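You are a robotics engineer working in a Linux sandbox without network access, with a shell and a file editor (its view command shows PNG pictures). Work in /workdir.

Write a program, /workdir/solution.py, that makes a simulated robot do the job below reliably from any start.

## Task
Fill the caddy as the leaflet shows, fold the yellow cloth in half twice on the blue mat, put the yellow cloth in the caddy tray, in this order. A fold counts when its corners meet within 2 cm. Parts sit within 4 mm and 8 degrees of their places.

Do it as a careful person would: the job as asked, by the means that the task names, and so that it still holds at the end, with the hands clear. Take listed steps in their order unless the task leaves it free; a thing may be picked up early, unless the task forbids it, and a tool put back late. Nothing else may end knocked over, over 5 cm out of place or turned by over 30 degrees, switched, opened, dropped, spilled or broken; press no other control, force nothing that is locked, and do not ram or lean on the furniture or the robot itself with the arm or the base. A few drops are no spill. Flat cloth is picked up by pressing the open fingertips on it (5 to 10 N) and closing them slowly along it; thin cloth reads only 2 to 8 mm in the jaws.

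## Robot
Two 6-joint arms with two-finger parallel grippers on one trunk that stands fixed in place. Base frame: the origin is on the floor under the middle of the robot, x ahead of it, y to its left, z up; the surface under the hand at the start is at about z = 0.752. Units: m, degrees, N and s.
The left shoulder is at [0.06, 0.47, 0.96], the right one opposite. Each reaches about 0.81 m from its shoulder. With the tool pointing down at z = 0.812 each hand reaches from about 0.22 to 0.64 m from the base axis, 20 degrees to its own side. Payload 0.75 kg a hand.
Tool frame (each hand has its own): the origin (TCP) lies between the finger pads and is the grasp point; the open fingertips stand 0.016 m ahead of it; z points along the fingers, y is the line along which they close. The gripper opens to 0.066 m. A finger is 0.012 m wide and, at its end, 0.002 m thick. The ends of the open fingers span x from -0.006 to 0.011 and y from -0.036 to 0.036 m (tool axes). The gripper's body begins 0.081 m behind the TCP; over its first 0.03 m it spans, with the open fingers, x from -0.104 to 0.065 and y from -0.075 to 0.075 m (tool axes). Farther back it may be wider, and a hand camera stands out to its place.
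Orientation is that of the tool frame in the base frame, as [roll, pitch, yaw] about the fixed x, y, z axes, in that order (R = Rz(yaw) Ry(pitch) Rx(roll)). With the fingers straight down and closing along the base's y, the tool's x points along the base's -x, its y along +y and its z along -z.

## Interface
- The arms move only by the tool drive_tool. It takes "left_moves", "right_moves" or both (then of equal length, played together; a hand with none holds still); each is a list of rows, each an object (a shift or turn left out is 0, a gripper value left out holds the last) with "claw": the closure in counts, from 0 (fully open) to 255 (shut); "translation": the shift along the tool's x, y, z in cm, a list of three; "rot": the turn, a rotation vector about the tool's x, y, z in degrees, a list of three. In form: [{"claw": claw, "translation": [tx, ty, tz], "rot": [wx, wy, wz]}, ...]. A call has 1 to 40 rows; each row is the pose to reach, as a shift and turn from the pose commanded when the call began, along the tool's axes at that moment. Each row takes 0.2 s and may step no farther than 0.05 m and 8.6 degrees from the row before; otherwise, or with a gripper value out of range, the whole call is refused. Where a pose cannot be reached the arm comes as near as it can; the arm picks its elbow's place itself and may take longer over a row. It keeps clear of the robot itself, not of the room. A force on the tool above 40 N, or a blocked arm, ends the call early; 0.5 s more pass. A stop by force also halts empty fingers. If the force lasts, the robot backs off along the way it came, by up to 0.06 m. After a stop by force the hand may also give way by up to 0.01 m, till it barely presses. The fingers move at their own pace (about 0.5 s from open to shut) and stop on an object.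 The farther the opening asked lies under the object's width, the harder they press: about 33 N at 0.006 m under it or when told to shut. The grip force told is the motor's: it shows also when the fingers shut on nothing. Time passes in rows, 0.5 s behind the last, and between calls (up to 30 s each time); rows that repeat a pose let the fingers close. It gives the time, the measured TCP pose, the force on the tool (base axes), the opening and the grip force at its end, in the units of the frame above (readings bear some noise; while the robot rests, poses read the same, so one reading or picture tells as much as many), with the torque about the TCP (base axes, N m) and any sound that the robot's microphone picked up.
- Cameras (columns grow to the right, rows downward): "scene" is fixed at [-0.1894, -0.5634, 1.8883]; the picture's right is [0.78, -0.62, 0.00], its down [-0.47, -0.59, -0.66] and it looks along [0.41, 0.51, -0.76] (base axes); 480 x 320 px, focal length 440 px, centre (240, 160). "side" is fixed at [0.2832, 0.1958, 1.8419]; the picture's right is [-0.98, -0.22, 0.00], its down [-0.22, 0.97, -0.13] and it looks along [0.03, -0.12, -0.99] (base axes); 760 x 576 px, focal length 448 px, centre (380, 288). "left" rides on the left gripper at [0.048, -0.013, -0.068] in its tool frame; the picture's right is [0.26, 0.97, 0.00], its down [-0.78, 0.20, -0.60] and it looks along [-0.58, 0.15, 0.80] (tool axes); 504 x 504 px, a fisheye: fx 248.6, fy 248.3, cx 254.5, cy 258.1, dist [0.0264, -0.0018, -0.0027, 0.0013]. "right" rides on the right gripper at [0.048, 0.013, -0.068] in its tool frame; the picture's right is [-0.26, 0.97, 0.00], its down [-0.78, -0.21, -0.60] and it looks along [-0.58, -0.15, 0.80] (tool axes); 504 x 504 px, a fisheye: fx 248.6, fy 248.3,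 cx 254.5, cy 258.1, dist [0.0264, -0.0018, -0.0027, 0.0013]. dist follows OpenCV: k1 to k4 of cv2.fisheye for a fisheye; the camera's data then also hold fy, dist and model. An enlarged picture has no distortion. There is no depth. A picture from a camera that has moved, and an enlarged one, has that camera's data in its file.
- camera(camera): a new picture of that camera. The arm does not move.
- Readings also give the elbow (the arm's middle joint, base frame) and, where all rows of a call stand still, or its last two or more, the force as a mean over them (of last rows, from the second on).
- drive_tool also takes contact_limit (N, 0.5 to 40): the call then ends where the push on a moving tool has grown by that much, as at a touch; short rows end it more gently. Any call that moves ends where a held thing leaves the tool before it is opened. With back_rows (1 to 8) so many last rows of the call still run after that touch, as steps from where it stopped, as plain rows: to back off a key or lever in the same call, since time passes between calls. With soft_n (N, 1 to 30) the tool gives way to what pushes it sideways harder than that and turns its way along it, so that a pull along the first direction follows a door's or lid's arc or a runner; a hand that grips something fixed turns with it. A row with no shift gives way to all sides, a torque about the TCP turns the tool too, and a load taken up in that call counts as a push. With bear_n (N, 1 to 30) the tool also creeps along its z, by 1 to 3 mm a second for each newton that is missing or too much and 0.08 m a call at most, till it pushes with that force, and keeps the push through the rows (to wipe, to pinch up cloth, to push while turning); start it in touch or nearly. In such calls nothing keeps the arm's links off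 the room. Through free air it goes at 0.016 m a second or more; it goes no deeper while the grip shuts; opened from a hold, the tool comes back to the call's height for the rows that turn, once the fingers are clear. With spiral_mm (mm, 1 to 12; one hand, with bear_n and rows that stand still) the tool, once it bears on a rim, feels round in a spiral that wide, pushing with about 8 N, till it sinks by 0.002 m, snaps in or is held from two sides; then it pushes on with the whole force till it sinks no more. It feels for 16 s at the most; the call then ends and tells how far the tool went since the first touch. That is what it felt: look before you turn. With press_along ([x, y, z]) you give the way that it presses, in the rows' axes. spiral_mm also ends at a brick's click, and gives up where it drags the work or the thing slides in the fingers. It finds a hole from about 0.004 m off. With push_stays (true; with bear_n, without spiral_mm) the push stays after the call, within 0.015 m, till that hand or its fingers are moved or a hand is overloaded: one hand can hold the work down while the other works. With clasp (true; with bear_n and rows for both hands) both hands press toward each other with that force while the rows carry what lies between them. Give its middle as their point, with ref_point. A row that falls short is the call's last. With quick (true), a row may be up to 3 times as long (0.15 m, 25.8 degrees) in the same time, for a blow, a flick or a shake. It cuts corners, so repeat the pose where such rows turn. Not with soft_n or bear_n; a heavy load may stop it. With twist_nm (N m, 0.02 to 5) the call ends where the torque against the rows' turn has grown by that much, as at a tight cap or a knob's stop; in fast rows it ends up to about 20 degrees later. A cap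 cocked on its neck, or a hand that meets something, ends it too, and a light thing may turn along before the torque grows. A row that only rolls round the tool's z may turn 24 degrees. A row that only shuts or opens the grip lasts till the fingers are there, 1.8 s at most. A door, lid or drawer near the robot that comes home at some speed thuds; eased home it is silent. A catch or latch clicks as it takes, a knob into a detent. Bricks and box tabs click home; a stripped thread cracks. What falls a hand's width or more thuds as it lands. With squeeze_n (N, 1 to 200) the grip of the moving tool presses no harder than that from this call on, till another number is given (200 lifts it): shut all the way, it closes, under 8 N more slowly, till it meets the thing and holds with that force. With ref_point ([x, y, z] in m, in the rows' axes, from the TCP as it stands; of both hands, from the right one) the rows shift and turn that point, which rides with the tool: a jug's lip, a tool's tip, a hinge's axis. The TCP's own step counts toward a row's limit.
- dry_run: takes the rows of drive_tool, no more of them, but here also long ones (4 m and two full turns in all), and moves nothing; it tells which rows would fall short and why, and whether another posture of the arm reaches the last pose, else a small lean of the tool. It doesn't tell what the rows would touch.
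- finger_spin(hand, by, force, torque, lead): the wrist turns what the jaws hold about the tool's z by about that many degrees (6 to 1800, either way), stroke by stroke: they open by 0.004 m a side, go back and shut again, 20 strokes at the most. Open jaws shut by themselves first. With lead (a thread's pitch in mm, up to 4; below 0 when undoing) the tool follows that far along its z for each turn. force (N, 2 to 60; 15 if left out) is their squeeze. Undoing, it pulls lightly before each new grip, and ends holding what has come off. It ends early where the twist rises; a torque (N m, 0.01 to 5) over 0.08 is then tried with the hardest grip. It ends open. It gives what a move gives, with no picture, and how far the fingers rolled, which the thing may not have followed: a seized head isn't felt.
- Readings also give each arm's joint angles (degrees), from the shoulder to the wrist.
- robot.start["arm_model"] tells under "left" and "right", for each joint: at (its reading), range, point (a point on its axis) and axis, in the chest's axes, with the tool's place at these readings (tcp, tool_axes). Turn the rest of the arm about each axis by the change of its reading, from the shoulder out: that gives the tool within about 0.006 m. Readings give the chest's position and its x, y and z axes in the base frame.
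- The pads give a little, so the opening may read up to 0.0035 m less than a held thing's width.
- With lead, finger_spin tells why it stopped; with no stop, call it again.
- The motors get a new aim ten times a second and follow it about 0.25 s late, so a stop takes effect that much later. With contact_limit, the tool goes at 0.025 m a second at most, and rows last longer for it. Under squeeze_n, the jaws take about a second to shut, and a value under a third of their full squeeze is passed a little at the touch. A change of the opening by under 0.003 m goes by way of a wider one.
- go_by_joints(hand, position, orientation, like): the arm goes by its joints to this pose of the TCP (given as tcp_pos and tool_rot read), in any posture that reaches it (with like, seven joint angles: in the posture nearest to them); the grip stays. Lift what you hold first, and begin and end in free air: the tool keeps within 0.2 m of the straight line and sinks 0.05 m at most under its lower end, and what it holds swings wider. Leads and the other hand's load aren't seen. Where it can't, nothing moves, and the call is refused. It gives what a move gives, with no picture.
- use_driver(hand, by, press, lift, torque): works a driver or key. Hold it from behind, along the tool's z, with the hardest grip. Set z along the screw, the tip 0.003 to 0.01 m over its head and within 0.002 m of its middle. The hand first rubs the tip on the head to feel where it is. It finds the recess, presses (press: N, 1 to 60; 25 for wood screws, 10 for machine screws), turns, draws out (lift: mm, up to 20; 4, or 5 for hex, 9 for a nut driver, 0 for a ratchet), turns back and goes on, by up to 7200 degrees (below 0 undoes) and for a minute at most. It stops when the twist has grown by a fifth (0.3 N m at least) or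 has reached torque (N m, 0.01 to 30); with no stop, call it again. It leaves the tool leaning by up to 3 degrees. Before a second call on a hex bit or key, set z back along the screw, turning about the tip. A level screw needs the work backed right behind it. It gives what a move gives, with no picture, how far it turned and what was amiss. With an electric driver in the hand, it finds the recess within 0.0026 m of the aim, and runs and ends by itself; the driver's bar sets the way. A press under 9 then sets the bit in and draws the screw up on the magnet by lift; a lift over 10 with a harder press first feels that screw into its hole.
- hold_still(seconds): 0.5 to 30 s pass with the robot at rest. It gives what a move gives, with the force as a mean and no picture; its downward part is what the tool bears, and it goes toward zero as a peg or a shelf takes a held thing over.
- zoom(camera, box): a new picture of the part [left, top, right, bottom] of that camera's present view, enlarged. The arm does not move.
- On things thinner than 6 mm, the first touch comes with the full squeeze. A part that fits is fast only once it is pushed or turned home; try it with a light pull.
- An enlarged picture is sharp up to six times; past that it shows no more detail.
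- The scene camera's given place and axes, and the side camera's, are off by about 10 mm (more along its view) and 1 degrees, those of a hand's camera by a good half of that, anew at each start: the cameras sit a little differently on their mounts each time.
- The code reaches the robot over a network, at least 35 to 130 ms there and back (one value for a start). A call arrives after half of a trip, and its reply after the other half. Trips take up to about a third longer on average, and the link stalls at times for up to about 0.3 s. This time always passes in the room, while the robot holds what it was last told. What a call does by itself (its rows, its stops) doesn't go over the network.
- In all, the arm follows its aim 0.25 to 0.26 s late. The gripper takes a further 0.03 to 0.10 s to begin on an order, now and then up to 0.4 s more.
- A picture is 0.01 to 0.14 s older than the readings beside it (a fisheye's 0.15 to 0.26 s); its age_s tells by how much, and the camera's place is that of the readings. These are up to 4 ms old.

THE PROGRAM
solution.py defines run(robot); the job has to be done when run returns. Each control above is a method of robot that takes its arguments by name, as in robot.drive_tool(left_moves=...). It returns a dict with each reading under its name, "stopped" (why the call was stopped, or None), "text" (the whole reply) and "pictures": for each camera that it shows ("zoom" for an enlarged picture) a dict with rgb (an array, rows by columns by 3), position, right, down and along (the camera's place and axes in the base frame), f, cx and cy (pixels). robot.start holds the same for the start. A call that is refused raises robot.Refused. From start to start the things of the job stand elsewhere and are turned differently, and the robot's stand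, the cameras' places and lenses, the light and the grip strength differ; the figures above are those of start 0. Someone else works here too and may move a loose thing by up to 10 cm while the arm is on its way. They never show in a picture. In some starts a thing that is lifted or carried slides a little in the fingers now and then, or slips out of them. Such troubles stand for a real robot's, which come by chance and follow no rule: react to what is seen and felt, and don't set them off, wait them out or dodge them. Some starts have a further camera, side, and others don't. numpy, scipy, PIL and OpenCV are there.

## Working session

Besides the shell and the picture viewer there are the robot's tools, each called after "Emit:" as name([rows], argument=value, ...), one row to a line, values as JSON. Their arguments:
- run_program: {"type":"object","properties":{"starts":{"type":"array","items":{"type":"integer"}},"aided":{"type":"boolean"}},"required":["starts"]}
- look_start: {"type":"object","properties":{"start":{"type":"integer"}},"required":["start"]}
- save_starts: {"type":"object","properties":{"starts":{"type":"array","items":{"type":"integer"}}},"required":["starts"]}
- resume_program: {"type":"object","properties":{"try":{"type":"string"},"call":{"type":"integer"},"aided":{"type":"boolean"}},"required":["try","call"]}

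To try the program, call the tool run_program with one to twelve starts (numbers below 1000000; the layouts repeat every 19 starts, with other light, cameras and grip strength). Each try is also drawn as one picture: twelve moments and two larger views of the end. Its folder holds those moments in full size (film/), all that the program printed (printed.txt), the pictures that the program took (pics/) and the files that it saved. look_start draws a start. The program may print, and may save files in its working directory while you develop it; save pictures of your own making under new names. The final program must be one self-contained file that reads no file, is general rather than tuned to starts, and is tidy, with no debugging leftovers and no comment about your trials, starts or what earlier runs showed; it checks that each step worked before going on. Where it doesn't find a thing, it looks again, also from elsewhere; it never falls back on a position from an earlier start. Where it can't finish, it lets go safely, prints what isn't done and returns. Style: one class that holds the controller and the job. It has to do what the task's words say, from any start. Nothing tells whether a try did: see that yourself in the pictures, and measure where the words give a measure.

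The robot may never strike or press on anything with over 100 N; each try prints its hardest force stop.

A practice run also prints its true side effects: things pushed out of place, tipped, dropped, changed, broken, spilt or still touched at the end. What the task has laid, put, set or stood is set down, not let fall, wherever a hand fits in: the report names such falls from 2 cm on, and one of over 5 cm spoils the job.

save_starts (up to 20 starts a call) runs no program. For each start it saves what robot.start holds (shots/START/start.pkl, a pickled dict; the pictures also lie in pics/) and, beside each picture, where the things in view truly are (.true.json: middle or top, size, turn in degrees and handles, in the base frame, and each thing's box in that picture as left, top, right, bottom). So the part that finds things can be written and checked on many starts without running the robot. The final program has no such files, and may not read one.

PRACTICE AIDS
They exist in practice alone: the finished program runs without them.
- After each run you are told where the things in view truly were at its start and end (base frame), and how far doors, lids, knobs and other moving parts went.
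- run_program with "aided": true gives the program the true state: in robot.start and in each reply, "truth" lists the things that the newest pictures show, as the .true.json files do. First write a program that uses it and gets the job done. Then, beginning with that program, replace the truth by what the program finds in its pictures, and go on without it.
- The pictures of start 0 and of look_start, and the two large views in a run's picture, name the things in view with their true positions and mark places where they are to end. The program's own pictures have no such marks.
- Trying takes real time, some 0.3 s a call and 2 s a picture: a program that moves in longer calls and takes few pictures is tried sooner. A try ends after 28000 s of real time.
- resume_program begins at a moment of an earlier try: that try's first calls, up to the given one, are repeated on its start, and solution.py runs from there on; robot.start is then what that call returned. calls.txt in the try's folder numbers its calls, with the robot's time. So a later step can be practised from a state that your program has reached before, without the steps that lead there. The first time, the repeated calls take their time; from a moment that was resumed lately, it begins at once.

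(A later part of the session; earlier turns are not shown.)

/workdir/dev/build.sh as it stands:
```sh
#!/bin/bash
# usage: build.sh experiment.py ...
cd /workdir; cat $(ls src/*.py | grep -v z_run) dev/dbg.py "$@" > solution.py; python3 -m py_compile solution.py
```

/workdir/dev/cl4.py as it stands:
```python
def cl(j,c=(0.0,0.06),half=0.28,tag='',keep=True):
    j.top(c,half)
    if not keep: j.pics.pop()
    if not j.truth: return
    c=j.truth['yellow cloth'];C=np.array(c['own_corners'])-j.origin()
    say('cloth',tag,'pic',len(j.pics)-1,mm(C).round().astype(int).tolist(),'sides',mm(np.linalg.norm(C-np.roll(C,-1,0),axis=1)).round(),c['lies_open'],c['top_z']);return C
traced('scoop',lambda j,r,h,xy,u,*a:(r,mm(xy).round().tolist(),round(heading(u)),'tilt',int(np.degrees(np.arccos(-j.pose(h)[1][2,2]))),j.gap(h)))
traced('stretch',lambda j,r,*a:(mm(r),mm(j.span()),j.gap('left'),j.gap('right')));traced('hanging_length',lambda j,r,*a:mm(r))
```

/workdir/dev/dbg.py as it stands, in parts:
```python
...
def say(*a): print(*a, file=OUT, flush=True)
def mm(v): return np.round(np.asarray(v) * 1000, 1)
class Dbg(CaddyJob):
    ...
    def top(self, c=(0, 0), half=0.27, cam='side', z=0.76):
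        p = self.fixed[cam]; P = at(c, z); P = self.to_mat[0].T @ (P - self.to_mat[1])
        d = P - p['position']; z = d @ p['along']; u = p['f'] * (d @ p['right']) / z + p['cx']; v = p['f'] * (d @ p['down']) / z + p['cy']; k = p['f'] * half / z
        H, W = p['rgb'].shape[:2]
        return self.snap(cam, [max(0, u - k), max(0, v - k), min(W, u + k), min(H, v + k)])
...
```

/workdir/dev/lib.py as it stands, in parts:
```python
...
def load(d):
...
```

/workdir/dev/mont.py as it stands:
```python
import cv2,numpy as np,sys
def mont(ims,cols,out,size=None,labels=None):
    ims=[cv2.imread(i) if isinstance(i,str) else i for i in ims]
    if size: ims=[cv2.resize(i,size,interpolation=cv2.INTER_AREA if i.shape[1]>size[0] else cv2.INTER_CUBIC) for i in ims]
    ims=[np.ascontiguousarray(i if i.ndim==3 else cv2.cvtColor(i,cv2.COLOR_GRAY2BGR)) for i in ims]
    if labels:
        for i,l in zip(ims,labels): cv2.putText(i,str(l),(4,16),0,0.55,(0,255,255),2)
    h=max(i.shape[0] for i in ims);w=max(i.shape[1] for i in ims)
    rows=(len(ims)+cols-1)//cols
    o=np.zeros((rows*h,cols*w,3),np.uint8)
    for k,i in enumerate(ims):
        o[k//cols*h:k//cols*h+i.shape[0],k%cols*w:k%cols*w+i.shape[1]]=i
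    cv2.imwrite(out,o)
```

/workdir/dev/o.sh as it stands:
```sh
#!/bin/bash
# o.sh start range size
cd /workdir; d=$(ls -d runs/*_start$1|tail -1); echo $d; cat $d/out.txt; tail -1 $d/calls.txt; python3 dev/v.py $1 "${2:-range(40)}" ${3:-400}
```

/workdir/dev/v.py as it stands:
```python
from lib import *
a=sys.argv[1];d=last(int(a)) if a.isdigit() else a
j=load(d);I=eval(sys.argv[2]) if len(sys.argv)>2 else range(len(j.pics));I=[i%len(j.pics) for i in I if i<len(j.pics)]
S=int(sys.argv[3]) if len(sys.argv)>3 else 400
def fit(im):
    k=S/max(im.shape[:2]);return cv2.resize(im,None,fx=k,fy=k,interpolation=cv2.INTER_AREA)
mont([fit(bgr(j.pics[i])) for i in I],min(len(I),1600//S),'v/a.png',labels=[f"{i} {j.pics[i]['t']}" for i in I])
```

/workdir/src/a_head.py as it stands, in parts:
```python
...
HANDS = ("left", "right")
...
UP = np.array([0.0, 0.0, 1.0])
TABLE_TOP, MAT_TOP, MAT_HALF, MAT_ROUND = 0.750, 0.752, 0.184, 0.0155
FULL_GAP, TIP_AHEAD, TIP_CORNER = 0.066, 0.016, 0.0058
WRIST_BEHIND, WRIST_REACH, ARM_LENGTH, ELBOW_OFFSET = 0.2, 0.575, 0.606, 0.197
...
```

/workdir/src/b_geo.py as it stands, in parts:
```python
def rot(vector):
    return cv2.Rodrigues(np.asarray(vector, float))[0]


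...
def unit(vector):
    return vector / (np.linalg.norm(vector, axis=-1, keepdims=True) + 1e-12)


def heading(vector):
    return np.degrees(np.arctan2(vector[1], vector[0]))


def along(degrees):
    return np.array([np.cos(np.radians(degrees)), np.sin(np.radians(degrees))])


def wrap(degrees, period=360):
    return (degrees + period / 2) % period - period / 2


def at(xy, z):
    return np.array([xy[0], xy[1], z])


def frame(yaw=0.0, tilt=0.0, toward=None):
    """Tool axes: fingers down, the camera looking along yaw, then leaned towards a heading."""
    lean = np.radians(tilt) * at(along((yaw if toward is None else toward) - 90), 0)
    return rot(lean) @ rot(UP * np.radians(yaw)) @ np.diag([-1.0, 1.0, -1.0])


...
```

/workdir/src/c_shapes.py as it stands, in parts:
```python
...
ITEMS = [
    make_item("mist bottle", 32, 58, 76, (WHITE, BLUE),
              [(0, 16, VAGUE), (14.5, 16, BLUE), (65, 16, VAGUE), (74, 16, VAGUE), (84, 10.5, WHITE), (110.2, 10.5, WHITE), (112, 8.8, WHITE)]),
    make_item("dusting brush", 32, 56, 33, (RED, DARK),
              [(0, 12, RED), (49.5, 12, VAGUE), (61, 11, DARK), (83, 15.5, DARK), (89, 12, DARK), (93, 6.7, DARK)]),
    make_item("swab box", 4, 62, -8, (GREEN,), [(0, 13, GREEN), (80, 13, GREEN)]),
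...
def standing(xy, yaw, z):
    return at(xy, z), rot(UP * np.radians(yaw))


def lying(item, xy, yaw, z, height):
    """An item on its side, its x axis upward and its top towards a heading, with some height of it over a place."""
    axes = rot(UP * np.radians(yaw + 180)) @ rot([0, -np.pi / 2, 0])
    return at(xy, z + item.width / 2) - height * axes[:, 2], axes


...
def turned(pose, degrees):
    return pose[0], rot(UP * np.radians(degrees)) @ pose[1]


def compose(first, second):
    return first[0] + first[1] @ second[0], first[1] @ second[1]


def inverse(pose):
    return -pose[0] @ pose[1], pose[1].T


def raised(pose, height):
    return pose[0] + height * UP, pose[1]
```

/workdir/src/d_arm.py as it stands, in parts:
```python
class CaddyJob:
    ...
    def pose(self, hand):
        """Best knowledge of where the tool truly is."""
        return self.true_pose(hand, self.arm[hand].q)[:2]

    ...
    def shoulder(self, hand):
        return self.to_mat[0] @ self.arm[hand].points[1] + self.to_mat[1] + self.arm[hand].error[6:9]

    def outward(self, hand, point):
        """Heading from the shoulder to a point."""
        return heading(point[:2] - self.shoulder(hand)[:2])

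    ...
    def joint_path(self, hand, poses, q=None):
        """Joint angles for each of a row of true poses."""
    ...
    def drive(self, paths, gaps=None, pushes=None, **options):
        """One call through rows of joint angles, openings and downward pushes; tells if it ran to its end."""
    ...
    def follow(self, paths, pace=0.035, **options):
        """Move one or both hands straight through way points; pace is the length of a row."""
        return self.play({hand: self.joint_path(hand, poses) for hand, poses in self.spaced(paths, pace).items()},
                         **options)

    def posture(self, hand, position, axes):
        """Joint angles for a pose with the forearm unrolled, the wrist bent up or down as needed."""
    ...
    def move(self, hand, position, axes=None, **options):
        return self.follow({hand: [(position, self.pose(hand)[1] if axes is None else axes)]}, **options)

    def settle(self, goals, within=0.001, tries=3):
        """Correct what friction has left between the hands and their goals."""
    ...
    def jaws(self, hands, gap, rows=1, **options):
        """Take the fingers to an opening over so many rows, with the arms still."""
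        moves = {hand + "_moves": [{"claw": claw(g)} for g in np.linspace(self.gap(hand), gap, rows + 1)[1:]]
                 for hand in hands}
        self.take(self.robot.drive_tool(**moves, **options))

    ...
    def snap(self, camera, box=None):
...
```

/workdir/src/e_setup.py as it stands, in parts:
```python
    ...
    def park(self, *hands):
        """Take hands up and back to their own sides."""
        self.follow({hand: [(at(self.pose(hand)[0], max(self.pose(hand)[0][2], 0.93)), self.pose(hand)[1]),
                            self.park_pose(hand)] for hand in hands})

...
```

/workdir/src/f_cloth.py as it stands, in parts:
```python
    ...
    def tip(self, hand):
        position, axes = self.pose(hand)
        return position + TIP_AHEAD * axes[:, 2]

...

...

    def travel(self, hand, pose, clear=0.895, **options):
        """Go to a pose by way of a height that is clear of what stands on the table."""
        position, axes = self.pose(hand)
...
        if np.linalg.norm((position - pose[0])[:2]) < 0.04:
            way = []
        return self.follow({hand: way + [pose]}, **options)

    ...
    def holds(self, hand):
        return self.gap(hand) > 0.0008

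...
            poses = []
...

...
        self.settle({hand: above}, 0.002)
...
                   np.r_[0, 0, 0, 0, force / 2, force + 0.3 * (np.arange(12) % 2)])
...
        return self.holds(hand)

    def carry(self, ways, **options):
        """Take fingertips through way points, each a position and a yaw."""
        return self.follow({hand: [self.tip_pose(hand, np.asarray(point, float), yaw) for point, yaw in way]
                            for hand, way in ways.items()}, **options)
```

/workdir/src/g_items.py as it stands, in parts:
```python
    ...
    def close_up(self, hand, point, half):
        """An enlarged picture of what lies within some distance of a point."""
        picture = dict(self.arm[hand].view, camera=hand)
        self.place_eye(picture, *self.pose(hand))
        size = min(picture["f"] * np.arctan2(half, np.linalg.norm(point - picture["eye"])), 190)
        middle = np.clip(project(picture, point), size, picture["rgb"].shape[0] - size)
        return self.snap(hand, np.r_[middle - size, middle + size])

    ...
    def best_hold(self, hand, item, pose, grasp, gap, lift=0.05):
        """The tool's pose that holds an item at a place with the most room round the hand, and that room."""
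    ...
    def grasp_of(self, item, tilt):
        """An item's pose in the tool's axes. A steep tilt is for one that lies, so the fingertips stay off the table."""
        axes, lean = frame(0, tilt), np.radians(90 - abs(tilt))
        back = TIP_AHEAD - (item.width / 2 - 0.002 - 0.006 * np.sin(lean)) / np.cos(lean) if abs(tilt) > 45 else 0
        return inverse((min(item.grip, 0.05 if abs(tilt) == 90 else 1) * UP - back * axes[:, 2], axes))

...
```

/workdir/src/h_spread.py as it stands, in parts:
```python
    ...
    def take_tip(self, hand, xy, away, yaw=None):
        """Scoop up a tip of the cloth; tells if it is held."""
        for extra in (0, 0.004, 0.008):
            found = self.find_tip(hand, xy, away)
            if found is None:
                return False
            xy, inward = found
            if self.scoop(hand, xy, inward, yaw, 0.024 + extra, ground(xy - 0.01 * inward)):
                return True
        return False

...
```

View /workdir/v/a.png

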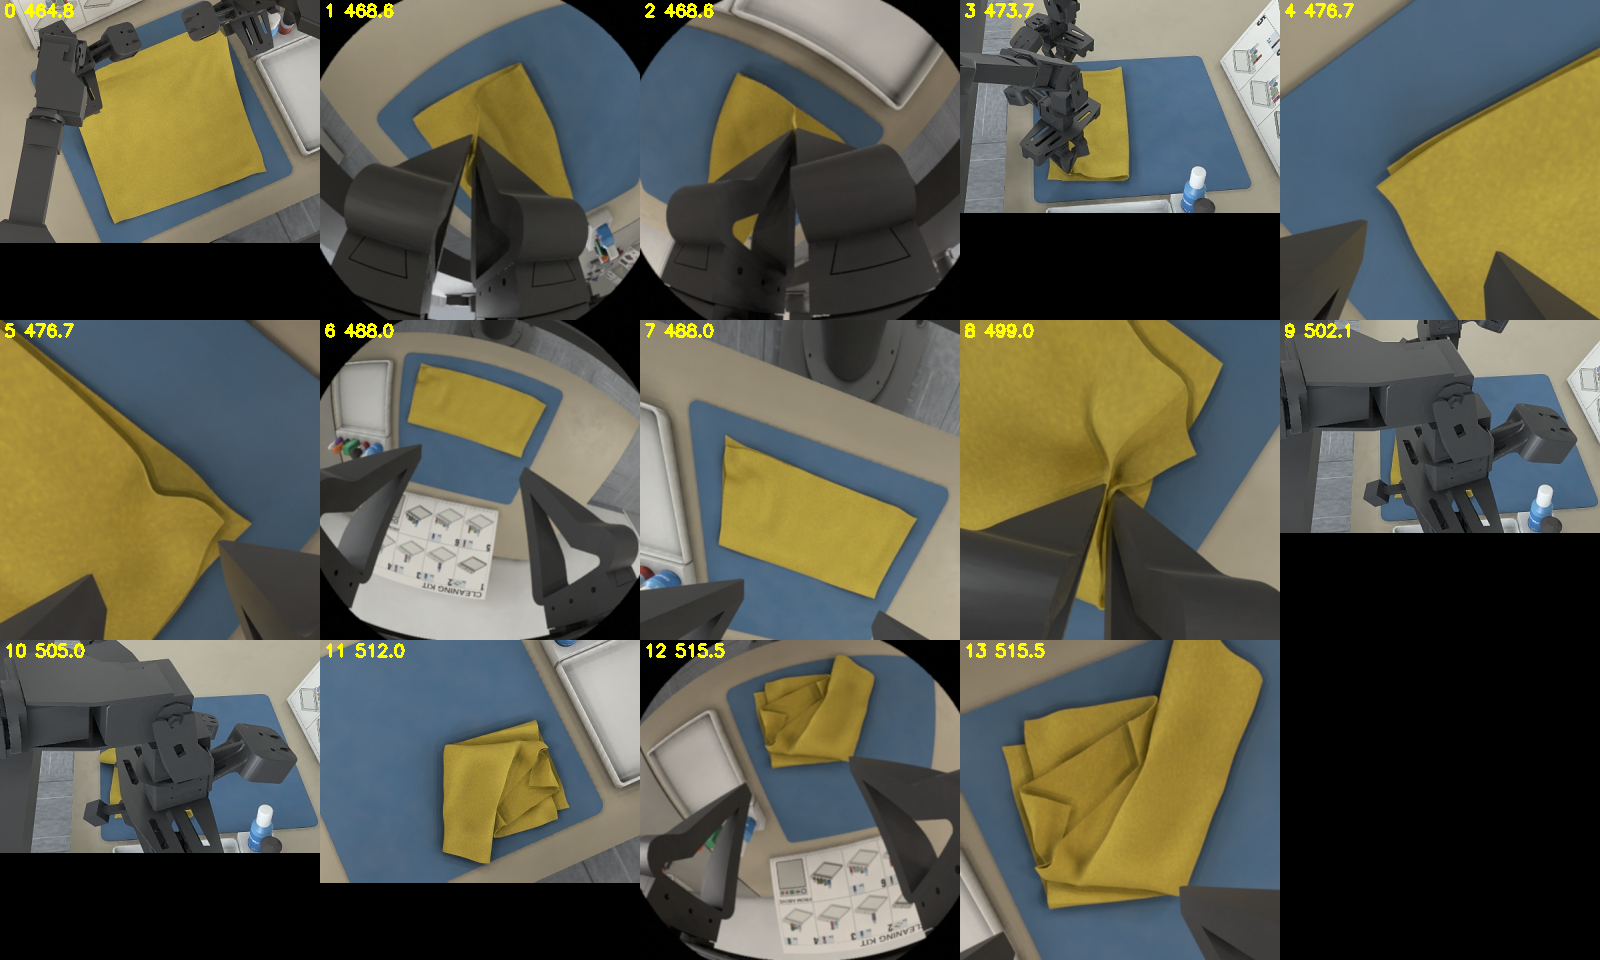

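```bash
cd /workdir
grep -n "489.5\|488\." runs/031_start2/calls.txt
python3 - <<'E'
p='src/f_cloth.py';s=open(p).read()
a=s.index("    def scoop(self");b=s.index("    def carry(self")
s=s[:a]+'''    def scoop_poses(self, hand, pin, inward, yaw, gaps, layers, least=0):
        """Tool poses at several openings with one fingertip on the cloth at a point and the other on the ground before it."""
        yaw += wrap(heading(inward) + 90 - yaw, 180)
        toward = yaw + 180 * (abs(wrap(yaw - self.outward(hand, pin))) > 90)
        rolls = np.minimum(np.arctan2(0.0027 * layers, gaps), np.radians(np.interp(layers, [1, 2, 4], [3, 13, 18])))
        for tilt in range(least, 50):
            poses = []
            for gap, roll in zip(gaps, rolls):
                axes = rot(roll * at(along(heading(inward) - 90), 0)) @ frame(yaw, tilt, toward)
                poses.append((pin + gap / 2 * at(-inward * np.cos(roll), np.sin(roll)) - TIP_AHEAD * axes[:, 2], axes))
            if all(np.linalg.norm(p - WRIST_BEHIND * r[:, 2] - self.shoulder(hand)) < WRIST_REACH + 0.005 for p, r in poses):
                return poses
        raise RuntimeError(f"the {hand} hand cannot reach {np.round(pin, 3)}")

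    def scoop(self, hand, rim, inward, yaw=None, inside=0.024, z=MAT_TOP, layers=1, least=0, force=7):
        """Pin the cloth with one fingertip and slide the other against its rim; tells if it is held."""
        gaps = (inside + 0.01) * np.r_[np.linspace(1, 0, 9), 0, 0]
        yaw = self.outward(hand, rim) if yaw is None else yaw
        poses = self.scoop_poses(hand, at(rim + inward * inside, z), inward, yaw, gaps, layers, least)
        above = raised(poses[0], 0.025)
        self.travel(hand, above, gap=gaps[0], rest=1)
        self.settle({hand: above}, 0.002)
        way = [raised(poses[0], height) for height in (0.018, 0.011, 0.007, 0.004, 0.001, 0.001)]
        self.drive({hand: self.joint_path(hand, way + [raised(pose, 0.001) for pose in poses])}, np.r_[np.full(6, gaps[0]), gaps],
                   np.r_[0, 0, 0, 0, force / 2, force + 0.3 * (np.arange(12) % 2)])
        self.follow({hand: [raised(self.pose(hand), 0.015)]}, pace=0.008, gap=0, rest=1)
        return self.holds(hand)

'''+s[b:]
s=s.replace('''        way = [(at(p, clear), r) for p, r in ((position, axes), pose) if p[2] < clear - 0.005]
''','''        way = [self.within_reach(hand, (at(p, clear), r)) for p, r in ((position, axes), pose) if p[2] < clear - 0.005]
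''')
s=s.replace('''    def travel(self''','''    def within_reach(self, hand, pose):
        """A pose, drawn level towards the shoulder as far as the arm's length demands."""
        wrist = pose[0] - WRIST_BEHIND * pose[1][:, 2] - self.shoulder(hand)
        excess = np.linalg.norm(wrist[:2]) - np.sqrt(0.592 ** 2 - wrist[2] ** 2)
        return pose[0] - at(unit(wrist[:2]) * max(excess, 0), 0), pose[1]

    def travel(self''')
open(p,'w').write(s)
p='src/h_spread.py';s=open(p).read()
s=s.replace("0.024 + extra, 0.034 + 1.5 * extra, ground","0.024 + extra, ground")
open(p,'w').write(s)
E
cat > dev/e25.py <<'E'
def experiment(j):
    L,R='left','right'
    j.move(R,np.array([-0.27,-0.2,0.9]),frame(45,35),rest=1)
    xm=-0.076;yl,yr=0.147,-0.147
    j.scoop(L,np.array([xm,yl]),along(-90),0,0.032,layers=2);j.snap(L,[120,90,390,360])
    S=j.tip(L);E=np.array([xm-0.01,yr+0.025,0.764])
    for s,z in((.1,.05),(.3,.095),(.5,.11),(.7,.095),(.9,.05),(1,0)):
        j.carry({L:[(S+(E-S)*s+UP*z,0)]},pace=0.02)
        if s in(.1,.5,.9,1): j.close_up(R,j.tip(L)-0.03*UP,0.12)
    cl(j,keep=False);j.jaws([L],0.025,2);j.move(L,j.pose(L)[0]+[0,-0.025,0.003],pace=0.01);j.move(L,j.pose(L)[0]+[0,0,0.06]);j.close_up(R,E,0.12)
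    j.park(L);cl(j,(-0.05,-0.05),0.17)
    for name,A,B in (('left end',((-0.03,0.11),-45,25,-120),((-0.15,0.11),45,35,50)),('mid',((-0.03,-0.02),-60,25,-80),((-0.15,-0.02),60,30,40)),('right end',((-0.03,-0.15),-60,40,-57),((-0.15,-0.15),45,35,20))):
        G={h:(at(p,0.86)-TIP_AHEAD*frame(y,t,w)[:,2],frame(y,t,w)) for h,(p,y,t,w) in((L,A),(R,B))}
        j.follow({h:[G[h]] for h in HANDS},rest=1,gap=0,pace=0.02);say(name,[mm(j.pose(h)[0]-G[h][0]) for h in HANDS],j.now['text'][:300]);j.top((-0.1,0),0.3,'side',.9)
E
dev/build.sh dev/cl4.py dev/e25.py
```

```text
280:280 488.0 s drive_tool
281:281 488.1 s camera
282:282 488.3 s zoom
283:283 488.4 s zoom
284:284 489.5 s hold_still
```

Emit:
resume_program(try="031_start2", call=284, aided=true)

```text
start 2: the program ran to its end; ended at 516 s after 21 calls; force stops 0; side effects: none; picture: runs/033_start2/film.png
truly, at the start (base frame, m): screen mist bottle middle [0.309, 0.08, 0.808], turned -50.0 degrees; dusting brush middle [0.448, 0.271, 0.796], turned 77.0 degrees; swab box middle [0.318, 0.345, 0.79], turned -116.0 degrees; lens pen middle [0.498, 0.448, 0.796], turned -114.0 degrees; dropper bottle middle [0.386, 0.315, 0.793], turned 125.0 degrees; yellow cloth middle [0.582, 0.351, 0.767], its own corners [[0.47, 0.416, 0.751], [0.478, 0.312, 0.751], [0.663, 0.249, 0.751], [0.667, 0.454, 0.751]], 38% lying open; blue mat top [0.47, 0.04, 0.752], turned -90.0 degrees; caddy tray top [0.405, -0.27, 0.754], turned -90.0 degrees; cleaning caddy middle [0.433, -0.27, 0.767], turned -90.0 degrees
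truly, at the end (base frame, m): screen mist bottle middle [0.533, -0.195, 0.81], turned -81.0 degrees; dusting brush middle [0.534, -0.238, 0.8], turned 50.0 degrees; swab box middle [0.533, -0.277, 0.794], turned -179.0 degrees; lens pen middle [0.534, -0.315, 0.8], turned -145.0 degrees; dropper bottle middle [0.533, -0.35, 0.797], turned 111.0 degrees; yellow cloth middle [0.387, -0.035, 0.757], its own corners [[0.316, -0.096, 0.759], [0.321, -0.106, 0.755], [0.326, -0.092, 0.774], [0.309, -0.098, 0.753]], 26% lying open; blue mat top [0.47, 0.04, 0.752], turned -90.0 degrees; caddy tray top [0.405, -0.27, 0.754], turned -90.0 degrees; cleaning caddy middle [0.433, -0.27, 0.767], turned -90.0 degrees; leaflet middle [0.796, -0.008, 0.883], turned -87.0 degrees
EXC
```

```bash
cd /workdir; dev/o.sh 2 "range(40)" 320 | cut -c1-420
```

```text
runs/033_start2
FROM /workdir/runs/031_start2/ck_fold1.pkl
 501.9 scoop left -> (True, [-76.0, 147.0], -90, 'tilt', 12, 0.0025) p-1
cloth  pic 4 [[-153, -135, 761], [-143, -140, 781], [-138, -115, 788], [-161, -138, 753]] sides [23. 26. 48. 12.] 0.26 0.796
Traceback (most recent call last):
  File "solution.py", line 1379, in run
    try: experiment(j)
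         ~~~~~~~~~~^^^
  File "solution.py", line 1424, in experiment
    j.park(L);cl(j,(-0.05,-0.05),0.17)
    ~~~~~~^^^
  File "solution.py", line 813, in park
    self.follow({hand: [(at(self.pose(hand)[0], max(self.pose(hand)[0][2], 0.93)), self.pose(hand)[1]),
    ~~~~~~~~~~~^^^^^^^^^^^^^^^^^^^^^^^^^^^^^^^^^^^^^^^^^^^^^^^^^^^^^^^^^^^^^^^^^^^^^^^^^^^^^^^^^^^^^^^^
  File "solution.py", line 666, in follow
    return self.play({hand: self.joint_path(hand, poses) for hand, poses in self.spaced(paths, pace).items()},
                            ~~~~~~~~~~~~~~~^^^^^^^^^^^^^
  File "solution.py", line 607, in joint_path
    raise RuntimeError(f"the {hand} hand cannot reach {np.round(position, 3)}")
RuntimeError: the left hand cannot reach [-0.091 -0.14   0.891]

305 515.7 s zoom
```

View /workdir/v/a.png

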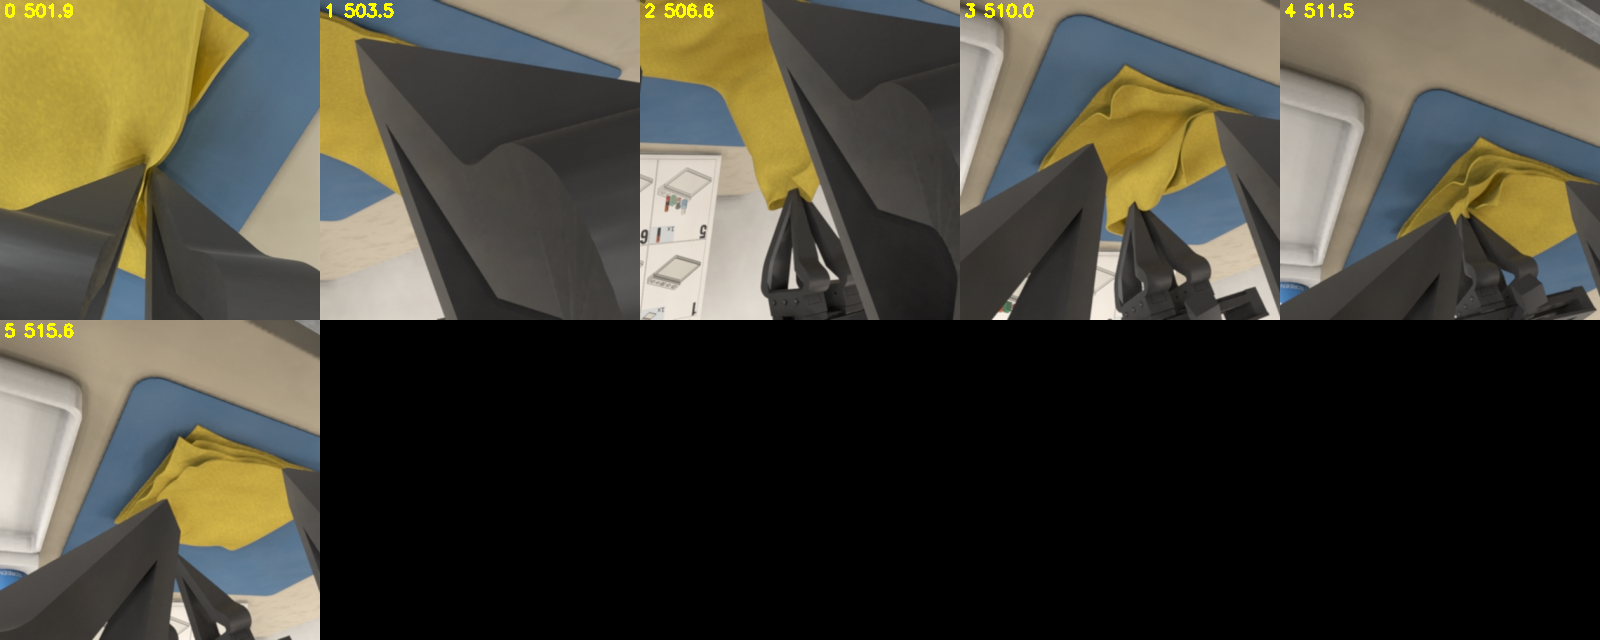

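```bash
cd /workdir
cat > dev/a18.py <<'E'
from lib import *
j=load('runs/027_start4');j.seen={};j.placed=[];j.heap=np.zeros((0,3));j.caddy=standing(np.array([-0.037,-0.31]),0,0.75)
it=ITEMS[0]
print([j.shoulder(h) for h in HANDS])
for h in HANDS:
  for spot in([-0.14,-0.02],[-0.1,0.1],[-0.14,-0.12]):
    spot=np.array(spot);out=j.outward(h,spot)
    for tilt in(55,-50):
        g=j.grasp_of(it,tilt);row=[]
        for d in range(0,360,30):
            p=lying(it,spot,out+d,MAT_TOP,0.05);p=(p[0],p[1]*[-1,-1,1]) if tilt>45 else p
            hold=compose(p,inverse(g))
            try: q=np.degrees(j.posture(h,*hold)).round()[3:]
            except RuntimeError: q=None
            row.append((d,j.best_hold(h,it,p,g,0.05,0.07)[1]>0))
        goal=standing(spot,0,MAT_TOP);qs=[]
        for t in range(0,360,45):
            hold=compose(turned(goal,t+out),inverse(g))
            try: qs.append((t,np.degrees(j.posture(h,*hold)).round()[3:].astype(int).tolist()))
            except RuntimeError: pass
        print(h,spot,tilt,'pick ok',[d for d,o in row if o],'stand',j.best_hold(h,it,goal,g,0.04)[1],qs)
E
python3 dev/a18.py | cut -c1-330
```

```text
[array([-0.41,  0.43,  0.96]), array([-0.4 , -0.51,  0.96])]
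left [-0.14 -0.02] 55 pick ok [90, 120, 240, 270] stand 0.115 [(0, [2, -22, -8]), (90, [-52, 90, 115]), (270, [52, 88, -129]), (315, [-95, -44, 45])]
left [-0.14 -0.02] -50 pick ok [90, 120, 240, 270] stand 0.13152243865934188 [(90, [47, 87, 53]), (135, [76, 45, 53]), (225, [-79, 44, -65]), (270, [-48, 85, -65])]
left [-0.1  0.1] 55 pick ok [0, 30, 60, 90, 120, 240, 270, 300, 330] stand 0.2076137682179473 [(0, [1, -31, -8]), (45, [89, -46, -46]), (90, [-51, 83, 127]), (135, [-31, 120, 137]), (225, [31, 119, -150]), (270, [51, 82, -141]), (315, [-88, -45, 32])]
left [-0.1  0.1] -50 pick ok [60, 90, 120, 240, 270, 300] stand 0.11518131452392065 [(45, [27, 115, 28]), (90, [47, 79, 42]), (135, [84, 45, 39]), (225, [-87, 44, -51]), (270, [-49, 78, -54]), (315, [-28, 113, -41])]
left [-0.14 -0.12] 55 pick ok [120, 240] stand 0.06568702413640946 [(0, [4, -9, -10]), (315, [-107, -44, 65])]
left [-0.14 -0.12] -50 pick ok [120, 150, 210, 240] stand 0.06481630022792595 [(135, [64, 48, 73]), (225, [-66, 46, -85])]
right [-0.14 -0.02] 55 pick ok [90, 120, 240, 270] stand 0.03628524682966683 [(0, [0, -20, 0]), (45, [-102, -46, 60]), (90, [49, 89, -114]), (270, [-53, 90, 116]), (315, [98, -47, -58])]
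right [-0.14 -0.02] -50 pick ok [90, 120, 240, 270] stand 0.1314586817024096 [(90, [-50, 87, -63]), (135, [-78, 41, -62]), (225, [72, 43, 66])]
right [-0.1  0.1] 55 pick ok [] stand 0.09854468634809976 [(45, [58, 50, -87]), (315, [-61, 51, 89])]
right [-0.1  0.1] -50 pick ok [150, 180, 210] stand -1 []
right [-0.14 -0.12] 55 pick ok [30, 60, 90, 120, 240, 270, 300, 330] stand 0.07353639314604829 [(0, [-1, -31, 1]), (45, [-92, -47, 43]), (90, [49, 79, -130]), (270, [-53, 80, 132]), (315, [89, -48, -41])]
right [-0.14 -0.12] -50 pick ok [60, 90, 120, 240, 270, 300] stand 0.07692464292326058 [(90, [-51, 77, -48]), (135, [-88, 42, -44]), (225, [82, 42, 48]), (270, [46, 78, 51])]
```

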